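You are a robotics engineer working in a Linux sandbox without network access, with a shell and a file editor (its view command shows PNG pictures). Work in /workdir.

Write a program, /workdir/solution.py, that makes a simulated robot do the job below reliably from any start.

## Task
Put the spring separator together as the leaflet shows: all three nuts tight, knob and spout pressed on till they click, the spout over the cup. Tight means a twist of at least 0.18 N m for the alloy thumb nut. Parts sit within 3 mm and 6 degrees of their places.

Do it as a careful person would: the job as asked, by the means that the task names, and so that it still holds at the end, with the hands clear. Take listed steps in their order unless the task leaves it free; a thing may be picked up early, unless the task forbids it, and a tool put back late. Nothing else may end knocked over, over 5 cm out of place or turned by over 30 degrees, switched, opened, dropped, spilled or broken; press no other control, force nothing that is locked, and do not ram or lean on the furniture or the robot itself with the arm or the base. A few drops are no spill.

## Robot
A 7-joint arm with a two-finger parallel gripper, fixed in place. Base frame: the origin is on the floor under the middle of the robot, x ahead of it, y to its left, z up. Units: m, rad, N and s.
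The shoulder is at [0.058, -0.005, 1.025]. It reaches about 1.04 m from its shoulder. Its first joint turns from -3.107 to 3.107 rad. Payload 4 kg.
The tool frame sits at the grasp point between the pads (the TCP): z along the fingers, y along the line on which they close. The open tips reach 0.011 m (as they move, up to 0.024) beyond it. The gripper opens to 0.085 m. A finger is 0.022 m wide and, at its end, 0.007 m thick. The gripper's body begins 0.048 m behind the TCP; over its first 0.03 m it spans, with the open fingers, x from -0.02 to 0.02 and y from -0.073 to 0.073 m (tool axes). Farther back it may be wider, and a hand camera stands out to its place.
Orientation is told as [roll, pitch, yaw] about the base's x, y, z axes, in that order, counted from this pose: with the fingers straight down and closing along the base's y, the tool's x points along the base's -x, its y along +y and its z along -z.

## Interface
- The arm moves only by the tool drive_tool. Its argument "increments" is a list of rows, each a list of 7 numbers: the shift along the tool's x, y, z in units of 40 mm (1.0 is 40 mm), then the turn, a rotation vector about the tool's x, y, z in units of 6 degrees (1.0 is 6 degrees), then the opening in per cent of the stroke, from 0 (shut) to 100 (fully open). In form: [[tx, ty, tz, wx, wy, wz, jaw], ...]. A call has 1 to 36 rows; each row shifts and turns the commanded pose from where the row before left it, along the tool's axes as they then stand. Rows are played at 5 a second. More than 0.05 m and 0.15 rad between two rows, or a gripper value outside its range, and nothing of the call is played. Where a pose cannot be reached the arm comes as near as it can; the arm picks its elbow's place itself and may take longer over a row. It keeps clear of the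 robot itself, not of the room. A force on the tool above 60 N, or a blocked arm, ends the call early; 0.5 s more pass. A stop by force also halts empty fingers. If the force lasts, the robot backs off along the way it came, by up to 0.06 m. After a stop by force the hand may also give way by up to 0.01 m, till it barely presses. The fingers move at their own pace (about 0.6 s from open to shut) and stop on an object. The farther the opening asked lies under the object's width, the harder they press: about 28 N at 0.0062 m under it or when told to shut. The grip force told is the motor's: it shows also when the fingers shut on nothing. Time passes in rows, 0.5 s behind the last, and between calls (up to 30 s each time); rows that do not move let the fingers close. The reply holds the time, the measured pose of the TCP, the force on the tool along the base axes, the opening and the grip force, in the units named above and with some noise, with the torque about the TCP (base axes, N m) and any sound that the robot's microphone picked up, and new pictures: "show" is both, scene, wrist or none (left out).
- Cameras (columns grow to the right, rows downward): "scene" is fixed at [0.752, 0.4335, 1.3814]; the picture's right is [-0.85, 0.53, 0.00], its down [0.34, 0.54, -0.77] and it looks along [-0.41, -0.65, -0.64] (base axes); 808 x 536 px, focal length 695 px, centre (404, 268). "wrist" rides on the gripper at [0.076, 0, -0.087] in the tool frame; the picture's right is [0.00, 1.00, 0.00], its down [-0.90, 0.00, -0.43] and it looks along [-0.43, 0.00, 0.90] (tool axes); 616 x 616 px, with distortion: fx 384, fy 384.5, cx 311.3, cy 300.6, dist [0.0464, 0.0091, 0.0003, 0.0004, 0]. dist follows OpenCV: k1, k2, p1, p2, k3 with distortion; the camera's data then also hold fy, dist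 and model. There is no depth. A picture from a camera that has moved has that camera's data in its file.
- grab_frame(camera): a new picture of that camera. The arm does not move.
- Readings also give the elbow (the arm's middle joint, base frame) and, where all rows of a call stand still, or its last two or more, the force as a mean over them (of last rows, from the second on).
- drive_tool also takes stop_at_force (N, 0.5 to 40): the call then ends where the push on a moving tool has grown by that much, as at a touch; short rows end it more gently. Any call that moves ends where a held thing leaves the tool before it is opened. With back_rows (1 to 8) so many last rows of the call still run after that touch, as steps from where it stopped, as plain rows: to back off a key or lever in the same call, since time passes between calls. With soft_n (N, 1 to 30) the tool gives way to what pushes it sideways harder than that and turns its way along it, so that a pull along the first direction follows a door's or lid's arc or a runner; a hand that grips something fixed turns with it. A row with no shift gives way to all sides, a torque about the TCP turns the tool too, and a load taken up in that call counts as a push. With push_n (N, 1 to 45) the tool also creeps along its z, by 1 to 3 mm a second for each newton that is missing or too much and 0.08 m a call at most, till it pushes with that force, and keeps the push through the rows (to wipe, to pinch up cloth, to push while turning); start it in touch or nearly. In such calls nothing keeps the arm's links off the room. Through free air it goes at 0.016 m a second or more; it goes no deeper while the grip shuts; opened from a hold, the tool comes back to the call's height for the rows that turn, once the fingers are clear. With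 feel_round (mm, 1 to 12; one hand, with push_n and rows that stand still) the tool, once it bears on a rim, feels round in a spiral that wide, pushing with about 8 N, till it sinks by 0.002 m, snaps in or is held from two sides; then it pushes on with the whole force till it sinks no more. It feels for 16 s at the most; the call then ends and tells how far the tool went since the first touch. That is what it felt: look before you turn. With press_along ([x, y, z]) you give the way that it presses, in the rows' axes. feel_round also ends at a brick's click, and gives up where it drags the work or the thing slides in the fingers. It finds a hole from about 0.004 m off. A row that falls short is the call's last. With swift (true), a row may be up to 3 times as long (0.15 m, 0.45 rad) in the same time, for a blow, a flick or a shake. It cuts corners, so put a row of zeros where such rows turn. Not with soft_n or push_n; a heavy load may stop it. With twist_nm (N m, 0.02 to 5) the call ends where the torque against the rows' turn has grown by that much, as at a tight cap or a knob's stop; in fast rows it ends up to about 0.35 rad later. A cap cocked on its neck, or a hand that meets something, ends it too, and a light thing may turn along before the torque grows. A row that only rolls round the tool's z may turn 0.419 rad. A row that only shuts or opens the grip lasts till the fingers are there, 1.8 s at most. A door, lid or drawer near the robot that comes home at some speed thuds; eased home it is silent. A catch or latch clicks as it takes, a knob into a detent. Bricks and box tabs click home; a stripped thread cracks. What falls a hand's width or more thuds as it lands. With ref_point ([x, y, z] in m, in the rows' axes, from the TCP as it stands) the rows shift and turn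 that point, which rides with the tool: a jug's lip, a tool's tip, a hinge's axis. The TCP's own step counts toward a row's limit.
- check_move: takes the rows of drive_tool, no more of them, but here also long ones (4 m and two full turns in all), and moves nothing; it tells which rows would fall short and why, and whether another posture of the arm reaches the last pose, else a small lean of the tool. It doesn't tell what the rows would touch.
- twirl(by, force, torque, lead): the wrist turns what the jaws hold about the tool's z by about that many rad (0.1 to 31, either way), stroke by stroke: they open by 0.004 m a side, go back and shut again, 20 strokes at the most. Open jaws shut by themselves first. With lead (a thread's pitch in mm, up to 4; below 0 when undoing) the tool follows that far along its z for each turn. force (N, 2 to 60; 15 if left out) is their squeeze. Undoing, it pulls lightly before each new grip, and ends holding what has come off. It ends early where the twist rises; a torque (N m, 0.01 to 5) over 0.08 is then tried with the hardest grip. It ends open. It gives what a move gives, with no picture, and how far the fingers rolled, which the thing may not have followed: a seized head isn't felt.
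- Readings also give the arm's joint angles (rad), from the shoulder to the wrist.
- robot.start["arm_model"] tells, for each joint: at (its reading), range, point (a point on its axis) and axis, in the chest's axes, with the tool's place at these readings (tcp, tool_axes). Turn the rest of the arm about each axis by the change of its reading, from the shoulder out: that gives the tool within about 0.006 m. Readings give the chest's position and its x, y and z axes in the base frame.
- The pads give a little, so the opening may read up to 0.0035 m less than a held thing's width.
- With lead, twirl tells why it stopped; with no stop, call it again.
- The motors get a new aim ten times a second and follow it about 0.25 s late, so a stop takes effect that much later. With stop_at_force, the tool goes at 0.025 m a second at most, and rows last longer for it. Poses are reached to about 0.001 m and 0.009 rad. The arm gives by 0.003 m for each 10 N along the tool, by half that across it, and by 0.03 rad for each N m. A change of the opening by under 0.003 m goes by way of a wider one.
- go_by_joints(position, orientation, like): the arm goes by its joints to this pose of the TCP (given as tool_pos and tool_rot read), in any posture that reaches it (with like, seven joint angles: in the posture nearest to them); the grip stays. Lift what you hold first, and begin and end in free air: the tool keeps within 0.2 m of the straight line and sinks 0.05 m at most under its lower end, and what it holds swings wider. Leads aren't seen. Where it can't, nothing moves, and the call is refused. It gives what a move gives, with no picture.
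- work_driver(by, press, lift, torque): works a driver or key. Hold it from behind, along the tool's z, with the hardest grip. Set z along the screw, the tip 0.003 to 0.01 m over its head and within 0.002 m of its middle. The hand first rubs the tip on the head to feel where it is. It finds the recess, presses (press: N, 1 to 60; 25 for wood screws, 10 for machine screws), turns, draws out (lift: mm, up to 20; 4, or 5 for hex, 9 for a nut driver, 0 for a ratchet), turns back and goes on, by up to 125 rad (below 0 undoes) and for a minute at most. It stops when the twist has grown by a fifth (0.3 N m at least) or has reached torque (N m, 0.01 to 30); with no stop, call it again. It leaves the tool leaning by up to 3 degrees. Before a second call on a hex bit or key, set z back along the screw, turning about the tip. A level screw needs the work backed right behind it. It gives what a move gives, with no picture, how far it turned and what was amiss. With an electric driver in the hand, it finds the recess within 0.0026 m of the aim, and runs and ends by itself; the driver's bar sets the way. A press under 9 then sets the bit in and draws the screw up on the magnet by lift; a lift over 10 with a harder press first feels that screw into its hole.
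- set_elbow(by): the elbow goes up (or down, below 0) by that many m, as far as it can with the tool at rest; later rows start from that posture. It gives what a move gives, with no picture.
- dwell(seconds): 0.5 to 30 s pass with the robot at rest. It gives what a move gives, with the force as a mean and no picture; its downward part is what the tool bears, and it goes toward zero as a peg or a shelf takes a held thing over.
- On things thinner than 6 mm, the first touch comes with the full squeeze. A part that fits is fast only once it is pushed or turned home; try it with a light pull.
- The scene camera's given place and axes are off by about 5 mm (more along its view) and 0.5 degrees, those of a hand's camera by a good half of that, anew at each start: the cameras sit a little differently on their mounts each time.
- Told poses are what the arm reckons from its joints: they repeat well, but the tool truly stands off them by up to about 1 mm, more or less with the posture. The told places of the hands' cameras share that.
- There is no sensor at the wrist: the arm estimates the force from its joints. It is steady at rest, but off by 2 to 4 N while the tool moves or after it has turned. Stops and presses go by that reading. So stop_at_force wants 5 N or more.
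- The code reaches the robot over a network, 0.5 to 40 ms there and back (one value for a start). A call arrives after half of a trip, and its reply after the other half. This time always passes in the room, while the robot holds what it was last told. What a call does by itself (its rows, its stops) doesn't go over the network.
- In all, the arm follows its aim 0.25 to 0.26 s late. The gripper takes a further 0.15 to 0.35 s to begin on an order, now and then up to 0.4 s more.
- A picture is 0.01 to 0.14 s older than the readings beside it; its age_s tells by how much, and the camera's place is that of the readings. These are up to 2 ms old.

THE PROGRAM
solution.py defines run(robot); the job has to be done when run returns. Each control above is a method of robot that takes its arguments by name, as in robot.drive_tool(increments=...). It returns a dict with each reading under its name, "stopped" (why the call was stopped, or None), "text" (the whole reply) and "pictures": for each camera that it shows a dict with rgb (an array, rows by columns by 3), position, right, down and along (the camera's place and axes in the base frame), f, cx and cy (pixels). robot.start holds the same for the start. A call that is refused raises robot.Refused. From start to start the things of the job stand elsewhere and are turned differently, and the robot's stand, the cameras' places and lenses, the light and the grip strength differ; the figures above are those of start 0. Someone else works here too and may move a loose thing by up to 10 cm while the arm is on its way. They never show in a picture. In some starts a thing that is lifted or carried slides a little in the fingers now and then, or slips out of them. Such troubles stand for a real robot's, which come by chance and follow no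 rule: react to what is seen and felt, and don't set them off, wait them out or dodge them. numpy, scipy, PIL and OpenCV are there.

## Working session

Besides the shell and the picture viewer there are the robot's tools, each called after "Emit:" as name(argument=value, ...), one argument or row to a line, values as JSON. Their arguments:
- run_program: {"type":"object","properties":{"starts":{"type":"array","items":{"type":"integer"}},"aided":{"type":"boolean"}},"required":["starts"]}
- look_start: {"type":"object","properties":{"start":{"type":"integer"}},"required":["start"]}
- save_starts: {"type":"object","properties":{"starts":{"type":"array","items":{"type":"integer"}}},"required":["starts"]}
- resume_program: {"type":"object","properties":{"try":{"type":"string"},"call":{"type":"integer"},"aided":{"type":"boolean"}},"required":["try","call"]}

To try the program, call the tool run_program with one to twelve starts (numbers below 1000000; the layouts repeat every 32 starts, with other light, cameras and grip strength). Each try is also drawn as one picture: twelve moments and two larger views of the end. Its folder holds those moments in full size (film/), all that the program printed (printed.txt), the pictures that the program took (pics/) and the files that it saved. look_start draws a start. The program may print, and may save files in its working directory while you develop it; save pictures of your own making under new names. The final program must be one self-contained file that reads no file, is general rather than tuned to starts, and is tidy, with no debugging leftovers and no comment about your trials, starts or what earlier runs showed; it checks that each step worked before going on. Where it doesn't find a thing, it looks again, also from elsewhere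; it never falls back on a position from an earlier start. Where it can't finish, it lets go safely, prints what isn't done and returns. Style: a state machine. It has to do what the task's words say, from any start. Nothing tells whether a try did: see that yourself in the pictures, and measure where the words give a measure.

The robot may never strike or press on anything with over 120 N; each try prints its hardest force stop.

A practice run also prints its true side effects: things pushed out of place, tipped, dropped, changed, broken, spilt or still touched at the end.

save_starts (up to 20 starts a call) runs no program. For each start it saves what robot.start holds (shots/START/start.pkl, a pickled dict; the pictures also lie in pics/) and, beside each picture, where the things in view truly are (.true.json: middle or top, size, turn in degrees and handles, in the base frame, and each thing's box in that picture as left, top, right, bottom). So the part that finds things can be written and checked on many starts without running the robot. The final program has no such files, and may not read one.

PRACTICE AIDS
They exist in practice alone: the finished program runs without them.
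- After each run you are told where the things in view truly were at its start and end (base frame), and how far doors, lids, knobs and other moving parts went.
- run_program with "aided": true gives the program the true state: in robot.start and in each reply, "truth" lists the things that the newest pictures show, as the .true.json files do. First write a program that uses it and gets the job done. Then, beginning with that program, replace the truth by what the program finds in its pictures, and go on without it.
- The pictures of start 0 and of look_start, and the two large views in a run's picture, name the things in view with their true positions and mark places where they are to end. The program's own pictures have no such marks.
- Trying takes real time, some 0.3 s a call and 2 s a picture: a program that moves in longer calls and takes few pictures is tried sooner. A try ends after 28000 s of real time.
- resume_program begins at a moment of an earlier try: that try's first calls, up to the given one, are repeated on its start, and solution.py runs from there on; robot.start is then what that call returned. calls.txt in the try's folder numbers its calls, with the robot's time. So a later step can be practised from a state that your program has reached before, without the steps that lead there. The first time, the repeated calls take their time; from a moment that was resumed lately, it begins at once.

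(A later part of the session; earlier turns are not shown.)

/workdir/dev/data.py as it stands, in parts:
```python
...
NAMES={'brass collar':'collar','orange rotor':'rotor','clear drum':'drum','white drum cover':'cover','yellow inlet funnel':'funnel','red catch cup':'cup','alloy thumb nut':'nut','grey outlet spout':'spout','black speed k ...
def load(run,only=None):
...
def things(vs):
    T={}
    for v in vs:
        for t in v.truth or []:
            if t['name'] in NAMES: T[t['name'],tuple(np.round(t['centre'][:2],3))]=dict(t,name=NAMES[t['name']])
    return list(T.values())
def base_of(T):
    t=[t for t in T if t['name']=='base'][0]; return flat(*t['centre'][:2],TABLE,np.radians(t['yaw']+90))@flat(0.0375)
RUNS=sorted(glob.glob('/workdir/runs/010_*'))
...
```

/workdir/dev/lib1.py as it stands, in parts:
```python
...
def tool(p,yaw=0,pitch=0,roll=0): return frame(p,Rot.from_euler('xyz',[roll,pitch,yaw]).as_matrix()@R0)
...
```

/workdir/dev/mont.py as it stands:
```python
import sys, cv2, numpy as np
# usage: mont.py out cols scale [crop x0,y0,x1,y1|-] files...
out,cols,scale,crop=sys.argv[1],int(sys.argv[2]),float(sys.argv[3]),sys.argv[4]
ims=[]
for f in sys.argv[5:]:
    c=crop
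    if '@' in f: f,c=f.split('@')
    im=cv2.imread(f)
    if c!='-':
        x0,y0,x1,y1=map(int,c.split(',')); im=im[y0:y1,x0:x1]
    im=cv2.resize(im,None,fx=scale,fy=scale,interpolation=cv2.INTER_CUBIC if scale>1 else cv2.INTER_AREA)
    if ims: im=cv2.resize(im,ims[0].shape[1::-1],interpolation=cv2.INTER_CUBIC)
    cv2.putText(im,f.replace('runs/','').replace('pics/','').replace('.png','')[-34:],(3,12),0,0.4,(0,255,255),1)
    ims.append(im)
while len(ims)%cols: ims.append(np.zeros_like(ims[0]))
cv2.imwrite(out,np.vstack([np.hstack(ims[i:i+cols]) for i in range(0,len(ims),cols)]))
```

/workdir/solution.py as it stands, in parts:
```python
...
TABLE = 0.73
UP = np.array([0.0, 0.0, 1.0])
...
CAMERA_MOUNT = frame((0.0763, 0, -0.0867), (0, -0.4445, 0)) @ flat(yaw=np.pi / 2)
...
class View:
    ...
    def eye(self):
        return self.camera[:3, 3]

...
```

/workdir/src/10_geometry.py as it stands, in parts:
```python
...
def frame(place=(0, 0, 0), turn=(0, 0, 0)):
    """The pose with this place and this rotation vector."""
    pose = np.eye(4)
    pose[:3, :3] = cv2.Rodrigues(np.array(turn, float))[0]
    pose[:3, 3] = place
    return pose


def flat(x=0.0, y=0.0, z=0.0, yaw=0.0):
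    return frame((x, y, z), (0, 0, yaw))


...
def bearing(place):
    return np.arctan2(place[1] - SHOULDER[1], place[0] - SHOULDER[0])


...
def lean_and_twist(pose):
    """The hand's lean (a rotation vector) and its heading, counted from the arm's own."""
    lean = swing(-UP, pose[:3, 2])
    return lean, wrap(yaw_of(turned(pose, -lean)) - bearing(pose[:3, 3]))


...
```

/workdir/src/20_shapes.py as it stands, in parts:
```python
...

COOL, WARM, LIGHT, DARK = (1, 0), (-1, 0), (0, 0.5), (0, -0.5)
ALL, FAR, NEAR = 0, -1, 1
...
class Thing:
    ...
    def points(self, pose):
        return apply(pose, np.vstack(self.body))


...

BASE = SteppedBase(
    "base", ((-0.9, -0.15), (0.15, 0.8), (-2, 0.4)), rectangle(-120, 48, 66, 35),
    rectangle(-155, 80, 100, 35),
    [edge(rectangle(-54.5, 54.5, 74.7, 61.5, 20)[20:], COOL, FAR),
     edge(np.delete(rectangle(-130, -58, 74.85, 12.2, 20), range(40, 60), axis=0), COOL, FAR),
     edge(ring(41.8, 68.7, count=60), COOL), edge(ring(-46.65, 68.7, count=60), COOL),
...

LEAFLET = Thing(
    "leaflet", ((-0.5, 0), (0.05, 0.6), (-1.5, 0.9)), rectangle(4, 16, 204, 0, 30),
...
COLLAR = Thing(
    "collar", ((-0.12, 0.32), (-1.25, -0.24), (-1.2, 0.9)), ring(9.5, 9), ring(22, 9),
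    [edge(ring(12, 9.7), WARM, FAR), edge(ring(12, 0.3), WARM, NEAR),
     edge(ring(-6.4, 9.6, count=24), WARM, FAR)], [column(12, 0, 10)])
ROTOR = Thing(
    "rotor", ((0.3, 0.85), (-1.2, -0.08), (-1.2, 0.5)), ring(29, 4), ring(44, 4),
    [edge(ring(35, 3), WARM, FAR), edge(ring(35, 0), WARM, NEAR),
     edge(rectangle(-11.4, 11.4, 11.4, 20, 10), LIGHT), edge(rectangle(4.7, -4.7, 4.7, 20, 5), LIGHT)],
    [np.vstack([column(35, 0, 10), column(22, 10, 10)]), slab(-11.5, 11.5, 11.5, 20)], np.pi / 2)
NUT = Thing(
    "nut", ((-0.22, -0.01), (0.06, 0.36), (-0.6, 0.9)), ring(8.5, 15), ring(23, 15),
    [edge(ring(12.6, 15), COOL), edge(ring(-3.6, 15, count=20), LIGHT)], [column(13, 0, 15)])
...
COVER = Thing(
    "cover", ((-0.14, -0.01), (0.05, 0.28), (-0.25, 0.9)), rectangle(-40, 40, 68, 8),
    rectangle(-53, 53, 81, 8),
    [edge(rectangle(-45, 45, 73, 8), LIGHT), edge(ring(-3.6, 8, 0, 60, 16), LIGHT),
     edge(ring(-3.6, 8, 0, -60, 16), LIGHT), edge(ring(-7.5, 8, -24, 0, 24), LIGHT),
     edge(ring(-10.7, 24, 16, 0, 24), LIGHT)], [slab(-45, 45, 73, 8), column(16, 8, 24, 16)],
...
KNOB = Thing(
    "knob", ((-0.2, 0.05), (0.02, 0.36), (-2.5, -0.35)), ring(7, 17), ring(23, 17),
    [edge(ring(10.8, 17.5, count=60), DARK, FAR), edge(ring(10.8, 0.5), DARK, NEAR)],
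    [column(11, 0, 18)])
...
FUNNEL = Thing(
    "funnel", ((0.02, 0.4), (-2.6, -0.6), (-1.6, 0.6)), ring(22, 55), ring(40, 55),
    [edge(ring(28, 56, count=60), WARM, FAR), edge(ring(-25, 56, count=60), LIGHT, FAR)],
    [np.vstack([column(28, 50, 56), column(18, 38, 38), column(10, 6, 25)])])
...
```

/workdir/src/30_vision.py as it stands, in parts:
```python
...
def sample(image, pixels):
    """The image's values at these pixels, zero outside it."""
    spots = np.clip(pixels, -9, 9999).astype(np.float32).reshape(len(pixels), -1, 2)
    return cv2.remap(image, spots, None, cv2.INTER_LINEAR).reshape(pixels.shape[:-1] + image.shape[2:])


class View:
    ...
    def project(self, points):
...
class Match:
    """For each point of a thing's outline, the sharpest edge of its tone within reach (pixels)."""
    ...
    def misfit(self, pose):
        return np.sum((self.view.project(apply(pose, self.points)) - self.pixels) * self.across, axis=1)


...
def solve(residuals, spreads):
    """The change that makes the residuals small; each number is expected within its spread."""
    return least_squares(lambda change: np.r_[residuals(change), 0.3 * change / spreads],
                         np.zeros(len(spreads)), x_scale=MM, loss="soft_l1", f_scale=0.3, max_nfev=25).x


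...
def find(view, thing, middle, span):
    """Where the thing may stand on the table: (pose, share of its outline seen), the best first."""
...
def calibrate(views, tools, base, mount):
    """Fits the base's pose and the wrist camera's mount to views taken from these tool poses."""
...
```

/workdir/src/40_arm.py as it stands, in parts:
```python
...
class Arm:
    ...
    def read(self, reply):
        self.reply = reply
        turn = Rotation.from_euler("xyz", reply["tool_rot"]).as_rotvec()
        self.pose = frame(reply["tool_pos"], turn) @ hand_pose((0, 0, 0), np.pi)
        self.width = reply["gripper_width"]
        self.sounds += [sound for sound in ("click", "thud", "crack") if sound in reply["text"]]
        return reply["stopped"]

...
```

View /workdir/dev/a.png

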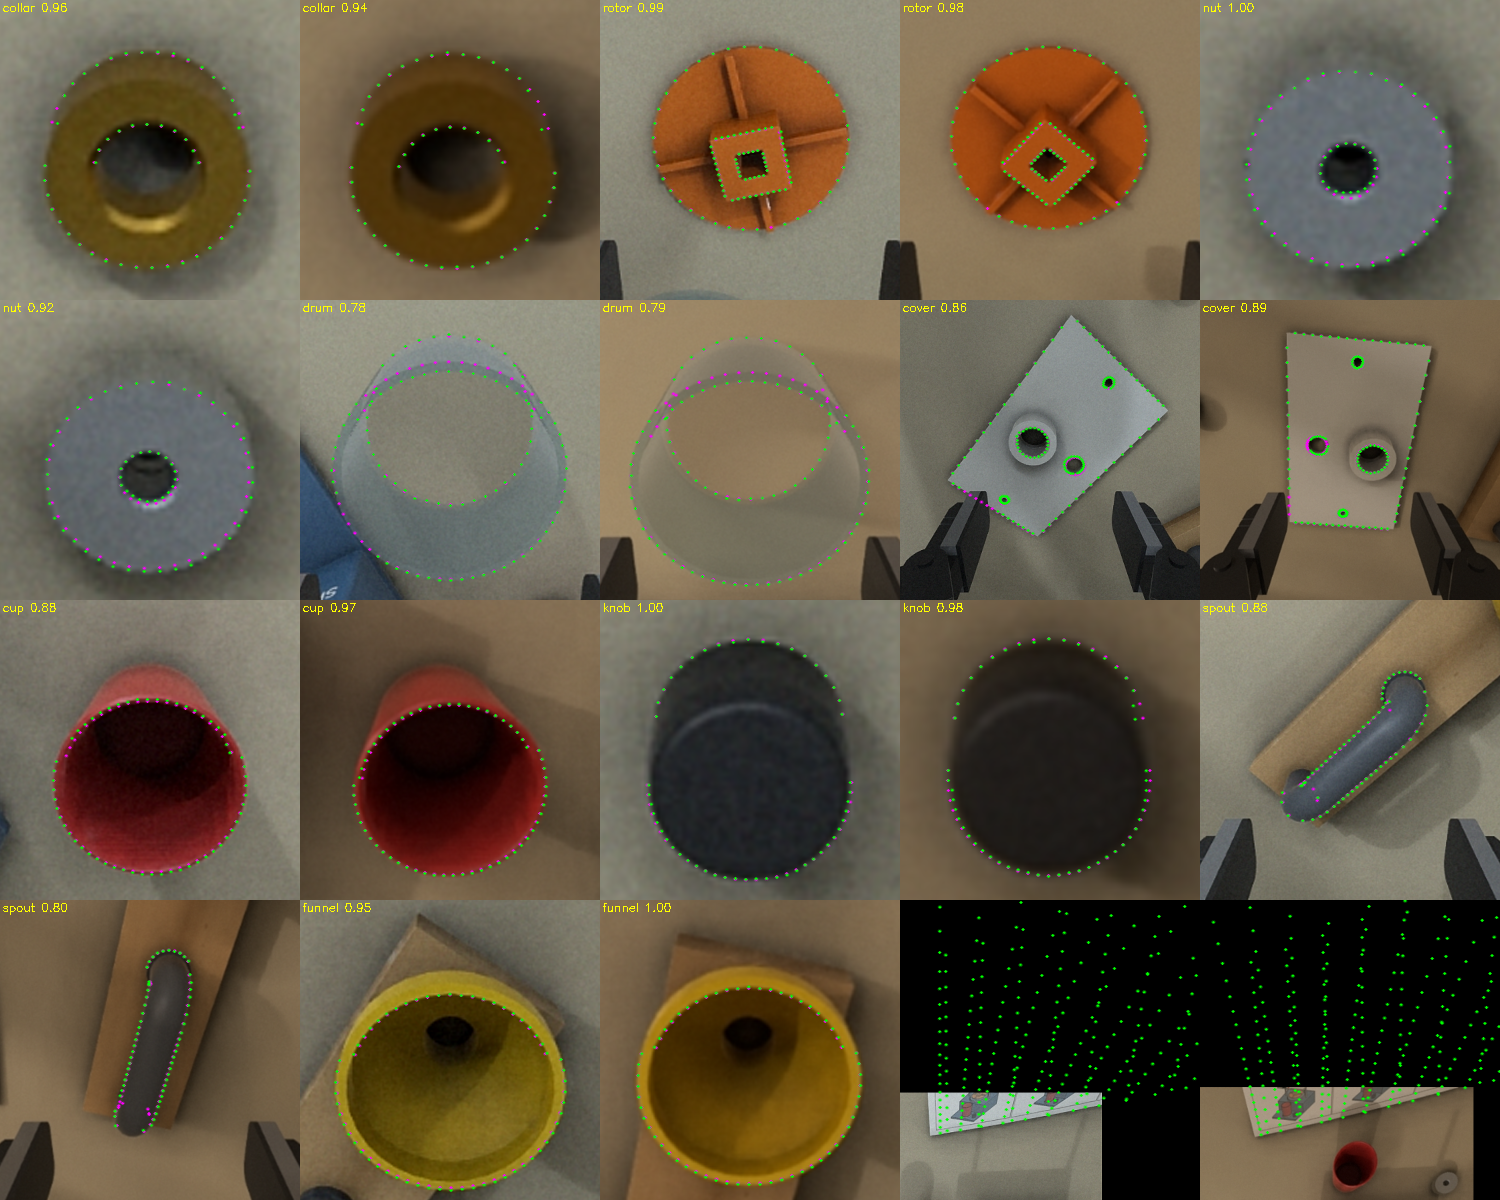

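```bash
cd /workdir/dev; cat > t6.py <<'E'
from data import *
import dataclasses
P={t.name:t for t in (COLLAR,ROTOR,NUT,COVER,KNOB)}
np.set_printoptions(precision=2); A=[];b=[]; RB=[]
for r in RUNS:
    vs=load(r); T=things(vs); B=base_of(T); print(r[-7:],end=' ')
    for v in vs:
        n=NAMES.get(v.tag)
        if n in P:
            t=min([t for t in T if t['name']==n],key=lambda t:norm(v.tool[:2,3]-t['centre'][:2])); pose,q=find(v,P[n],np.array(t['centre']),0.03)[0]
            d=(pose[:2,3]-t['centre'][:2])*1000; be=bearing(pose[:3,3]); Rb=flat(yaw=be)[:2,:2]; tw=lean_and_twist(v.tool)[1]
            print(f'{n[:2]} tw{tw:.1f}',(d@Rb).round(1),end=' ')
            A.append(np.c_[v.tool[:2,:2],Rb]); b.append(d)
    print()
    Bf=calibrate(vs[:9],[v.tool for v in vs[:9]],B,CAMERA_MOUNT)[0]
    print('   base per view',[((fit(v,BASE,Bf)[0]-B)[:2,3]*1000).round(1).tolist() for v in vs[5:9]])
    row=[]
    for e in BASE.edges: row.append(-np.median(np.concatenate([Match(v,dataclasses.replace(BASE,edges=[e]),Bf,3).misfit(Bf) for v in vs[5:9]]))*0.6)
    RB.append(row)
A=np.vstack(A);b=np.hstack(b); x=np.linalg.lstsq(A,b,rcond=None)[0]; print(x,np.std(A@x-b),np.sqrt(np.diag(inv(A.T@A)))*0.4); print(np.mean(RB,0),np.std(RB,0))
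E
python t6.py; cd ..; python dev/mont.py dev/a.png 4 0.6 - runs/010_start16/pics/0{09,11,12}*wrist.png runs/010_start18/pics/0{09,11,12}*wrist.png 2>&1 | tail -1; ls runs/010_start16/pics | head -20 | tr '\n' ' '
```

```text
_start0 co tw2.6 [-0.3  0.5] kn tw2.2 [ 0.4 -0.7] nu tw2.1 [-0.1 -0.3] nu tw2.1 [ 0.  -0.5] nu tw2.4 [ 0.  -0.6] co tw1.9 [ 0.  -1.4] ro tw2.5 [ 1.1 -0.4] 
   base per view [[3.1, -3.0], [3.1, -3.4], [3.1, -3.2], [3.2, -3.2]]
start10 co tw1.9 [-0.8 -0.2] nu tw1.2 [ 0.  -0.8] kn tw1.7 [-0.1 -0.6] nu tw1.1 [-0.8 -0.9] co tw1.0 [-0.6 -1.4] ro tw1.3 [-1.  -0.9] nu tw1.6 [-0.5 -0.3] 
   base per view [[3.5, -0.5], [3.1, -0.5], [2.8, 0.2], [3.6, -0.7]]
start15 kn tw2.1 [-0.1 -1. ] co tw2.6 [-0.4 -0. ] nu tw2.6 [ 0.6 -0. ] co tw2.6 [ 1.  -0.5] nu tw2.6 [ 0.8 -0.5] ro tw2.6 [ 0.7 -0.4] nu tw1.9 [ 0.4 -1. ] 
   base per view [[3.9, 0.3], [4.5, 0.2], [4.7, 0.1], [4.2, 0.4]]
start16 co tw1.5 [-0.6 -0.5] nu tw1.2 [-0.3 -0.7] kn tw1.8 [-0.3 -0.8] ro tw2.1 [ 0.5 -1.3] nu tw2.6 [ 0.2 -0.4] co tw2.2 [-0.  -1.2] nu tw2.6 [-0.1 -1.3] 
   base per view [[0.2, -0.3], [0.7, -0.3], [0.3, -0.4], [0.4, -0.2]]
start18 nu tw1.5 [-0.3 -0.7] kn tw0.9 [ 0.  -0.1] co tw0.6 [-0.7 -0.4] ro tw0.4 [-0.2 -0. ] nu tw1.3 [-0.3 -0.6] nu tw1.5 [-0.1 -0.7] co tw0.9 [0.6 0.2] 
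   base per view [[-0.1, -0.1], [0.1, -0.0], [0.5, 0.3], [0.3, 0.2]]
start23 co tw1.7 [0.4 0.1] nu tw1.7 [ 0.2 -1. ] nu tw1.6 [ 0.4 -0.1] co tw1.1 [-0.3 -0.9] ro tw0.5 [-0.2 -0. ] nu tw1.6 [ 0.1 -0.5] kn tw2.1 [-0.1  0.3] 
   base per view [[0.7, 0.7], [0.6, 0.5], [0.4, 0.5], [0.5, 0.4]]
_start5 nu tw1.7 [ 0.  -0.7] nu tw2.0 [ 0.2 -0.3] kn tw2.1 [ 0.6 -0.1] co tw2.6 [ 0.3 -0.4] ro tw1.9 [ 0.7 -0.2] nu tw2.0 [ 0.4 -0.2] co tw0.8 [ 0.1 -0.1] 
   base per view [[4.1, -0.1], [4.0, -0.1], [4.1, 0.4], [3.7, -0.2]]
_start8 co tw1.6 [-0.3  0.1] nu tw1.7 [ 0.4 -0.4] kn tw1.9 [0.2 0.3] nu tw2.4 [0.  0.5] co tw2.6 [ 0.8 -0.3] ro tw2.6 [ 0.8 -0.1] nu tw2.6 [0.6 0.1] 
   base per view [[3.8, 0.7], [4.4, 0.6], [4.7, 0.5], [3.9, 0.5]]
[-0.5  -0.03 -0.02 -0.03] 0.4187736729335984 [0.1 0.1 0.1 0.1]
[ 0.18  0.08 -0.18 -0.19  0.08 -0.34] [0.12 0.08 0.24 0.18 0.41 0.46]

000_scene.json 000_scene.png 000_wrist.json 000_wrist.png 004_wrist.json 004_wrist.png 006_wrist.json 006_wrist.png 009_wrist.json 009_wrist.png 011_wrist.json 011_wrist.png 014_wrist.json 014_wrist.png 017_wrist.json 017_wrist.png 019_wrist.json 019_wrist.png 022_wrist.json 022_wrist.png 
```

```bash
cd /workdir/dev; python - <<'E'
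from data import *
for r in RUNS[1:3]:
    vs=load(r); T=things(vs); print([t for t in T if t['name']=='base']); B=base_of(T)
    Bf,m,q=calibrate(vs[:9],[v.tool for v in vs[:9]],B,CAMERA_MOUNT); print(Bf[:2,3],q,(inv(CAMERA_MOUNT)@m)[:3,3])
E
```

```text
[{'name': 'base', 'centre': [0.597, 0.24, 0.803], 'size': [0.15, 0.185, 0.146], 'yaw': -90.0, 'tilt': 0, 'foot_top_z': [0.73, 0.876]}]
[0.6374 0.2395] 0.4700674536256324 [0.     0.0007 0.0013]
[{'name': 'base', 'centre': [0.647, 0.19, 0.803], 'size': [0.15, 0.185, 0.146], 'yaw': -90.0, 'tilt': 0, 'foot_top_z': [0.73, 0.876]}]
[0.6885 0.1902] 0.4878878028049299 [-0.0023  0.0004 -0.0063]
```

View /workdir/dev/a.png

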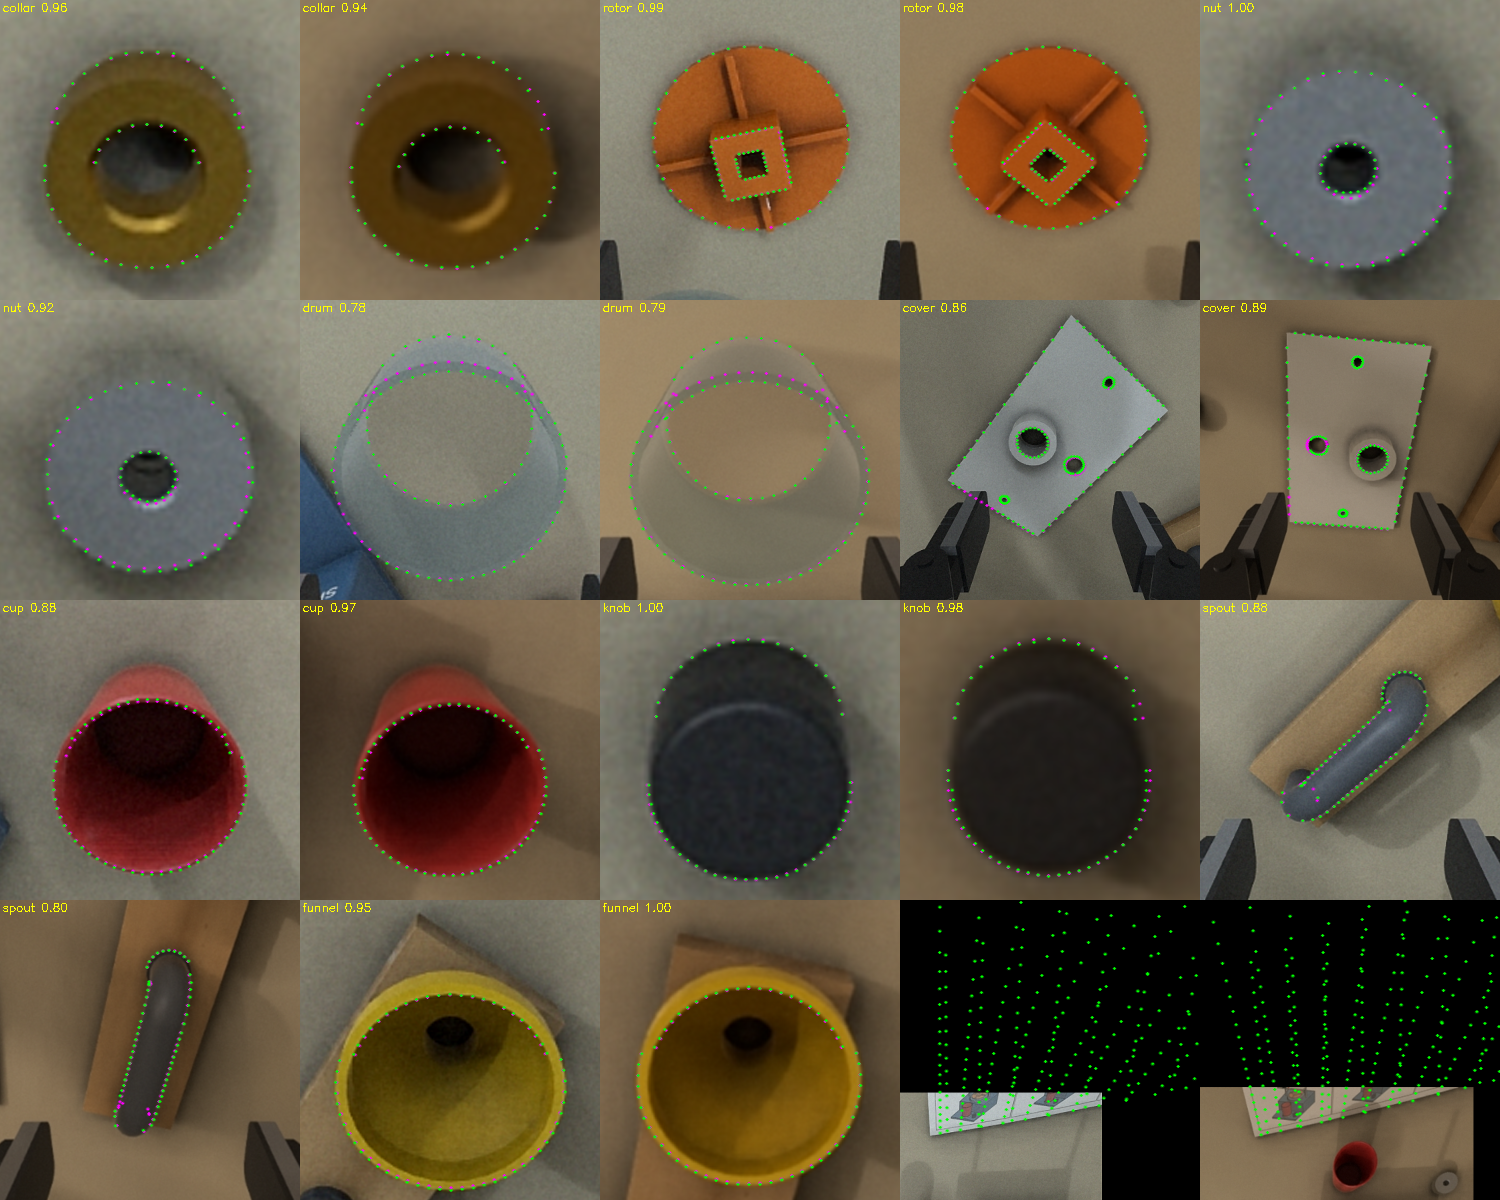

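```bash
cd /workdir; python - <<'E'
p='src/20_shapes.py'; s=open(p).read()
s=s.replace("COOL, WARM, LIGHT, DARK = (1, 0), (-1, 0), (0, 0.5), (0, -0.5)","COOL, WARM, LIGHT, DARK, BLUE = (1, 0), (-1, 0), (0, 0.5), (0, -0.5), (1, -0.35)")
a=s.index('BASE = Stepped'); b=s.index('LEAFLET = ')
s=s[:a]+s[a:b].replace('COOL','BLUE')+s[b:]
open(p,'w').write(s)
E
cd dev; cat > ba2.py <<'E'
from data import *
import dataclasses, scipy.sparse as sp
P={t.name:t for t in (COLLAR,ROTOR,NUT,COVER,KNOB,FUNNEL)}
np.set_printoptions(precision=2)
idx={}; prior={}
def var(k,sd,mean=None):
    if k not in idx: n=sum(len(v) for v in idx.values()); idx[k]=np.arange(n,n+len(sd)); prior[k]=(np.array(sd,float),np.zeros(len(sd)) if mean is None else np.array(mean))
    return idx[k]
rows=[]
def add(v,r,th,pose,key,psd,pmean):
    for gi,e in enumerate(th.edges):
        t1=dataclasses.replace(th,edges=[e]); m=Match(v,t1,pose,2)
        if len(m.points)<4: continue
        j=[np.argmin(norm(e[:,:3]-p,axis=1)) for p in m.points]; out=np.cross(e[j,3:6],UP); P0=m.points.copy(); C=v.camera.copy()
        ii=np.r_[var((r,'m'),[5]*3+[10]*3),var((r,v.i,'v'),[.2]*3+[.7]*3),var(key,psd,pmean),var((th.name,gi),[1,2 if th is BASE else .2,1 if (th is BASE and gi not in(2,3)) or (th is COVER and gi>2) else .001])]
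        def f(x):
            x=x*1e-3; v.camera=C@frame(x[:3]+x[6:9],x[3:6]+x[9:12]); m.points=P0+out*x[15]+[x[17],0,x[16]]; return m.misfit(frame((x[12],x[13],0))@pose@flat(yaw=x[14]))
        J=np.array([(f(np.eye(18)[k]*.1)-f(np.zeros(18)))/.1 for k in range(18)]).T; rows.append((ii,J,f(np.zeros(18)),(th.name,gi)))
for r in RUNS:
    vs=load(r); T=things(vs); B=base_of(T); Bf,mt,q=calibrate(vs[:9],[v.tool for v in vs[:9]],B,CAMERA_MOUNT); print(r[-7:],round(q,2),(Bf-B)[:2,3]*1000,end='; ')
    for v in vs:
        v.camera=v.tool@mt
        if v.i<9: add(v,r,BASE,Bf,(r,'B'),[5,5,20],None)
        for k,t in enumerate(T):
            if t['name'] in P and sample(v.clear,v.project(np.array([t['centre']])))[0]>0.99 and norm(v.eye[:2]-t['centre'][:2])<1.0*(v.eye[2]-TABLE):
                if 'pose' not in t:
                    S=find(v,P[t['name']],np.array(t['centre']),0.02)
                    if not S or S[0][1]<0.9: continue
                    t['pose']=S[0][0]
                if fit(v,P[t['name']],t['pose'])[1]>0.85: add(v,r,P[t['name']],t['pose'],(r,k,'p'),[.45,.45,50],np.r_[(t['centre'][:2]-t['pose'][:2,3])*1000,0])
n=sum(len(v) for v in idx.values()); x=np.zeros(n)
for it in range(6):
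    H=np.zeros((n,n)); g=np.zeros(n)
    for k,i in idx.items(): H[i,i]+=1/prior[k][0]**2; g[i]+=prior[k][1]/prior[k][0]**2
    for ii,J,r0,_ in rows:
        w=1/(1+((r0+J@x[ii])/.4)**2)/.7**2; H[np.ix_(ii,ii)]+=J.T@(J*w[:,None]); g[ii]-=J.T@(w*r0)
    x=np.linalg.solve(H,g)
print()
for k,i in idx.items():
    if k[0] in P or k[0]=='base': print(k,x[i],np.median(np.abs(np.concatenate([r0+J@x[ii] for ii,J,r0,kk in rows if kk==k]))).round(2))
    elif k[1]=='m': print(k[0][-7:],x[i])
E
python ba2.py; cd ..;  python dev/mont.py dev/a.png 4 0.6 - runs/010_start16/pics/0{09,11}*wrist.png runs/010_start18/pics/0{09,11}*wrist.png
```

```text
_start0 0.84 [ 0.49 -0.3 ]; start10 0.84 [ 0.17 -0.18]; Traceback (most recent call last):
  File "/workdir/dev/ba2.py", line 30, in <module>
    if fit(v,P[t['name']],t['pose'])[1]>0.85: add(v,r,P[t['name']],t['pose'],(r,k,'p'),[.45,.45,50],np.r_[(t['centre'][:2]-t['pose'][:2,3])*1000,0])
                                              ~~~^^^^^^^^^^^^^^^^^^^^^^^^^^^^^^^^^^^^^^^^^^^^^^^^^^^^^^^^^^^^^^^^^^^^^^^^^^^^^^^^^^^^^^^^^^^^^^^^^^^
  File "/workdir/dev/ba2.py", line 12, in add
    t1=dataclasses.replace(th,edges=[e]); m=Match(v,t1,pose,2)
                                            ~~~~~^^^^^^^^^^^^^
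  File "ALL", line 406, in __init__
  File "ALL", line 322, in sample
ValueError: cannot reshape array of size 0 into shape (0,newaxis,2)
```

View /workdir/dev/a.png

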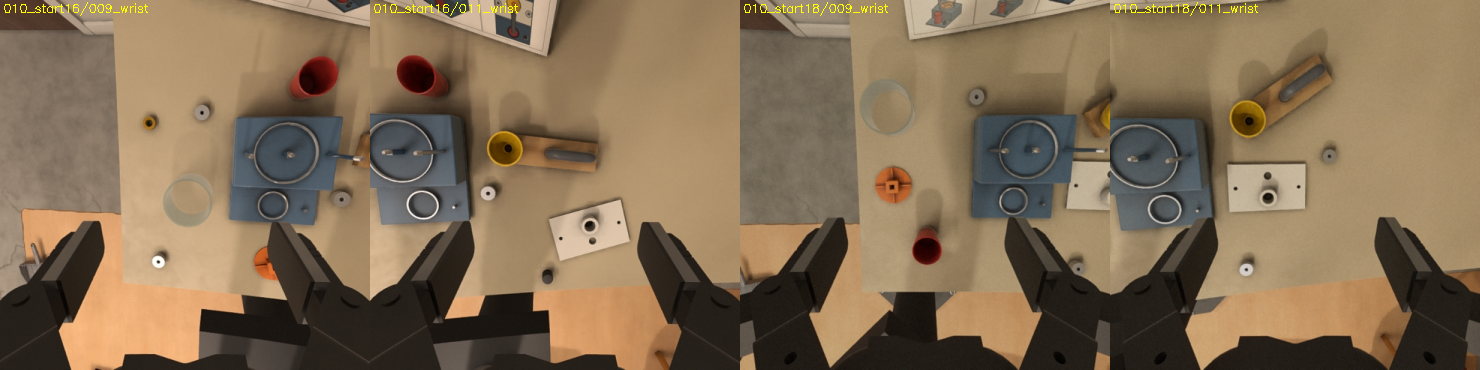

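```bash
cd /workdir/dev; sed -i 's/t1=dataclasses.replace(th,edges=\[e\]); m=Match(v,t1,pose,2)/t1=dataclasses.replace(th,edges=[e])\n        if len(v.outline(t1,pose))<4: continue\n        m=Match(v,t1,pose,2)/' ba2.py; python ba2.py
```

```text
_start0 0.84 [ 0.49 -0.3 ]; start10 0.84 [ 0.17 -0.18]; start15 0.88 [0.42 0.32]; start16 0.8 [ 0.24 -0.41]; start18 0.81 [0.08 0.06]; start23 0.85 [0.44 0.45]; _start5 0.85 [0.6  0.27]; _start8 0.84 [0.43 0.72]; 
_start0 [ 0.18 -0.97  0.49 -2.31 -0.04 -1.04]
('base', 0) [-0.02 -0.92  0.23] 0.12
('base', 1) [-0.06 -0.9   0.04] 0.09
('base', 2) [ 0.8  -2.22 -0.  ] 0.24
('base', 3) [ 0.31 -0.44  0.  ] 0.27
('base', 4) [ 0.06 -0.96  0.06] 0.35
('base', 5) [ 0.06 -1.06  0.19] 0.33
('rotor', 0) [-0.05  0.38  0.  ] 0.11
('rotor', 1) [-0.16  0.6   0.  ] 0.15
('rotor', 2) [ 0.01  0.24 -0.  ] 0.13
('rotor', 3) [0.13 0.38 0.  ] 0.11
('cover', 0) [ 0.03 -1.18 -0.  ] 0.1
('cover', 1) [ 0.22 -0.91 -0.  ] 0.23
('cover', 2) [ 0.3  -1.03  0.  ] 0.17
('cover', 3) [ 0.24 -1.07  1.01] 0.15
('cover', 4) [ 0.27 -0.01 -0.03] 0.17
('funnel', 0) [-0.07  0.56 -0.  ] 0.12
('funnel', 1) [-0.29  0.57  0.  ] 0.09
('nut', 0) [0.24 0.61 0.  ] 0.11
('nut', 1) [ 0.38  0.08 -0.  ] 0.2
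('knob', 0) [-0.35  0.06  0.  ] 0.11
('knob', 1) [-0.06 -0.04 -0.  ] 0.15
('collar', 0) [-0.15  0.72  0.  ] 0.14
('collar', 1) [-0.63 -0.31 -0.  ] 0.26
('collar', 2) [0.56 0.06 0.  ] 0.29
start10 [ 0.17 -0.7   0.74 -1.19 -0.38  0.41]
start15 [ 0.13 -0.98  0.73 -2.   -0.14  0.07]
start16 [ 0.24 -1.22  0.67 -2.84 -0.38 -0.2 ]
start18 [ 0.18 -0.6   0.66 -1.14 -0.73 -0.06]
start23 [ 0.15 -0.49  0.71 -0.47 -0.57 -0.47]
_start5 [ 0.02 -0.69  0.67 -1.58 -0.11 -0.29]
_start8 [-0.03 -0.95  0.65 -2.32 -0.14  0.1 ]
```

```bash
cd /workdir/dev; sed -i 's/2 if th is BASE else .2/2 if th in (BASE,COVER) else .15/' ba2.py; python ba2.py | head -26; grep -n "cover" ../runs/007_start1/printed.txt | tail -4 | cut -c1-300
```

```text
_start0 0.84 [ 0.49 -0.3 ]; start10 0.84 [ 0.17 -0.18]; start15 0.88 [0.42 0.32]; start16 0.8 [ 0.24 -0.41]; start18 0.81 [0.08 0.06]; start23 0.85 [0.44 0.45]; _start5 0.85 [0.6  0.27]; _start8 0.84 [0.43 0.72]; 
_start0 [ 0.2  -1.15  0.87 -2.4  -0.07 -1.1 ]
('base', 0) [-0.01 -1.37  0.23] 0.12
('base', 1) [-0.06 -1.35  0.03] 0.09
('base', 2) [ 0.81 -2.68 -0.  ] 0.24
('base', 3) [ 0.31 -0.88  0.  ] 0.26
('base', 4) [ 0.06 -1.4   0.06] 0.35
('base', 5) [ 0.06 -1.5   0.18] 0.32
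('rotor', 0) [-0.08  0.12  0.  ] 0.11
('rotor', 1) [-0.17  0.32  0.  ] 0.15
('rotor', 2) [ 0.01 -0.05 -0.  ] 0.13
('rotor', 3) [0.13 0.09 0.  ] 0.11
('cover', 0) [ 0.07 -1.93  0.  ] 0.09
('cover', 1) [ 0.23 -1.89 -0.  ] 0.22
('cover', 2) [ 0.3  -1.94 -0.  ] 0.17
('cover', 3) [ 0.24 -1.9   0.99] 0.14
('cover', 4) [ 0.27 -0.71 -0.02] 0.16
('funnel', 0) [-0.08  0.1  -0.  ] 0.12
('funnel', 1) [-0.3   0.13  0.  ] 0.09
('nut', 0) [0.23 0.19 0.  ] 0.11
('nut', 1) [ 0.38 -0.31 -0.  ] 0.2
('knob', 0) [-0.38 -0.24  0.  ] 0.12
('knob', 1) [-0.01 -0.25 -0.  ] 0.14
('collar', 0) [-0.16  0.39  0.  ] 0.14
('collar', 1) [-0.54 -0.38 -0.  ] 0.29
('collar', 2) [ 0.48 -0.04  0.  ] 0.3
87:   TRUE {'name': 'white drum cover', 'centre': [0.586, 0.239, 0.891], 'yaw': -90.0, 'tilt': 0, 'foot_top_z': [0.879, 0.903]}
89:   TRUE {'name': 'white drum cover', 'centre': [0.586, 0.24, 0.875], 'yaw': -90.0, 'tilt': 0, 'foot_top_z': [0.863, 0.887]}
106:   TRUE {'name': 'white drum cover', 'centre': [0.585, 0.241, 0.869], 'yaw': -90.0, 'tilt': 0, 'foot_top_z': [0.857, 0.881]}
109:   TRUE {'name': 'white drum cover', 'centre': [0.585, 0.241, 0.869], 'yaw': -90.0, 'tilt': 0, 'foot_top_z': [0.857, 0.881]}
```

```bash
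cd /workdir; cat dev/lib1.py | head -90; grep -n -i "twirl\|rolled" runs/006_start1/printed.txt | cut -c1-420 | head -8
```

```text
import numpy as np, pickle, cv2, json, time
from scipy.spatial.transform import Rotation as Rot
np.set_printoptions(precision=4,suppress=True,linewidth=200)
R0=np.diag([-1.,1,-1])
def frame(p=(0,0,0),R=np.eye(3)):
    T=np.eye(4); T[:3,:3]=R; T[:3,3]=p; return T
def tool(p,yaw=0,pitch=0,roll=0): return frame(p,Rot.from_euler('xyz',[roll,pitch,yaw]).as_matrix()@R0)
def up(T,h): return frame([0,0,h])@T
inv=np.linalg.inv
SKIP=('time_s','tool_pos','tool_rot','force','moment','gripper_width','finger_force','joint angles','elbow','chest position','chest axes','text','pictures','truth','stopped',"joints allow a turn about the tool's z of")
class Arm:
    def __init__(s,robot):
        s.r=robot; s.note(robot.start,'start'); s.aim=s.pose; s.jaw=min(0.085,s.l['gripper_width'])
        if s.l['finger_force']>3: s.jaw=0
    def note(s,l,tag):
        s.l=l; s.pose=tool(l['tool_pos'],*l['tool_rot'][::-1])
        print(tag,l['time_s'],l['tool_pos'],l['tool_rot'],'F',l['force'],'M',l['moment'],'w',l['gripper_width'],l['finger_force'],'q7',l['joint angles'][6],(l['stopped'] or '')[:150],{k:v for k,v in l.items() if k not in SKIP and k not in('arm_model','mean force') and not k.startswith('stopped')} or '')
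        return l
    def move(s,T,step=0.04,rest=0,tag='move',**k):
        w=Rot.from_matrix(s.aim[:3,:3].T@T[:3,:3]).as_rotvec(); d=T[:3,3]-s.aim[:3,3]
        n=int(max(1,np.ceil(np.linalg.norm(d)/step-1e-6),np.ceil(np.linalg.norm(w)/0.14))); Ra=s.aim[:3,:3]; rows=[]
        for i in range(n):
            rows.append([*map(float,Ra.T@d/n/0.04),*map(float,np.degrees(w/n)/6),float(s.jaw/0.085*100)]); Ra=Ra@Rot.from_rotvec(w/n).as_matrix()
        rows+=[[0]*6+[float(s.jaw/0.085*100)]]*rest
        l=s.note(s.r.drive_tool(increments=rows,**k),tag)
        s.aim=s.pose if l['stopped'] or 'push_n' in k else T
        return l
    def grip(s,w):
        s.jaw=w; return s.move(s.aim,rest=1,tag='grip')
    def settle(s,T,tol=0.00035):
        s.move(T,step=0.015,rest=2)
        for i in range(5):
            e=s.pose[:3,3]-T[:3,3]
            if np.linalg.norm(e[:2])<tol and abs(e[2])<0.0008: break
            s.aim=frame(T[:3,3]+0.7*e,T[:3,:3]@Rot.from_rotvec(0.5*Rot.from_matrix(T[:3,:3].T@s.pose[:3,:3]).as_rotvec()).as_matrix()); s.move(T,tag=' fine')
    def snap(s,name,cam='wrist',what=None):
        r=s.r.grab_frame(camera=cam)
        d=dict(r['pictures'][cam]); d['tool_pos']=s.l['tool_pos']; d['tool_rot']=s.l['tool_rot']; d['truth']=r.get('truth'); d['width']=s.l['gripper_width']
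        pickle.dump(d,open(name+'.pkl','wb')); cv2.imwrite(name+'.png',d['rgb'][:,:,::-1])
        s.l['truth']=r.get('truth'); s.truth(what)
    def truth(s,what):
        out=[t for t in s.l.get('truth') or [] if what and what in t['name'] and np.linalg.norm(np.array(t['centre'][:2])-s.pose[:2,3])<0.11]
        for t in out: print('   TRUE',{k:v for k,v in t.items() if k not in('size',)})
        return out
    def travel(s,T,h=0.96):
        s.move(up(s.aim,max(0,h-s.aim[2,3])),step=0.025); s.aim=s.pose; s.move(up(T,max(0,h-T[2,3])))
    def pick(s,name,T,opening):
        s.travel(T); s.jaw=opening; s.move(up(T,0.04),rest=2); s.snap(name+'_hover',what=name); s.settle(T); s.grip(0); s.snap(name+'_grip',what=name)
77:twirl 142.4 [0.5847, 0.2403, 0.8515] [0.0, -0.007, 0.347] F [3.4, 0.1, -0.3] M [0.26, 0.3, -0.24] w 0.038 0.1 q7 -2.827  {'mean force': [3.49, -0.07, -0.01], 'fingers rolled': 16.93, 'strokes': 6}
93:fingers rolled: 16.93
95:twirl 214.6 [0.5845, 0.2406, 0.8494] [-0.009, 0.0, 0.339] F [2.3, -0.9, 0.2] M [0.29, 0.22, -0.42] w 0.038 0.1 q7 -2.847  {'mean force': [2.24, -0.86, -0.15], 'fingers rolled': 15.708, 'strokes': 6}
111:fingers rolled: 15.708
113:twirl 252.9 [0.5848, 0.2402, 0.8478] [-0.002, 0.009, 2.391] F [1.4, 1.4, 1.4] M [-0.26, 0.42, -0.19] w 0.038 0.1 q7 -1.073 the twist at the wrist rose to the torque asked for {'mean force': [1.4, 1.51, 1.28], 'fingers rolled': 5.166, 'strokes': 4}
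129:fingers rolled: 5.166
```

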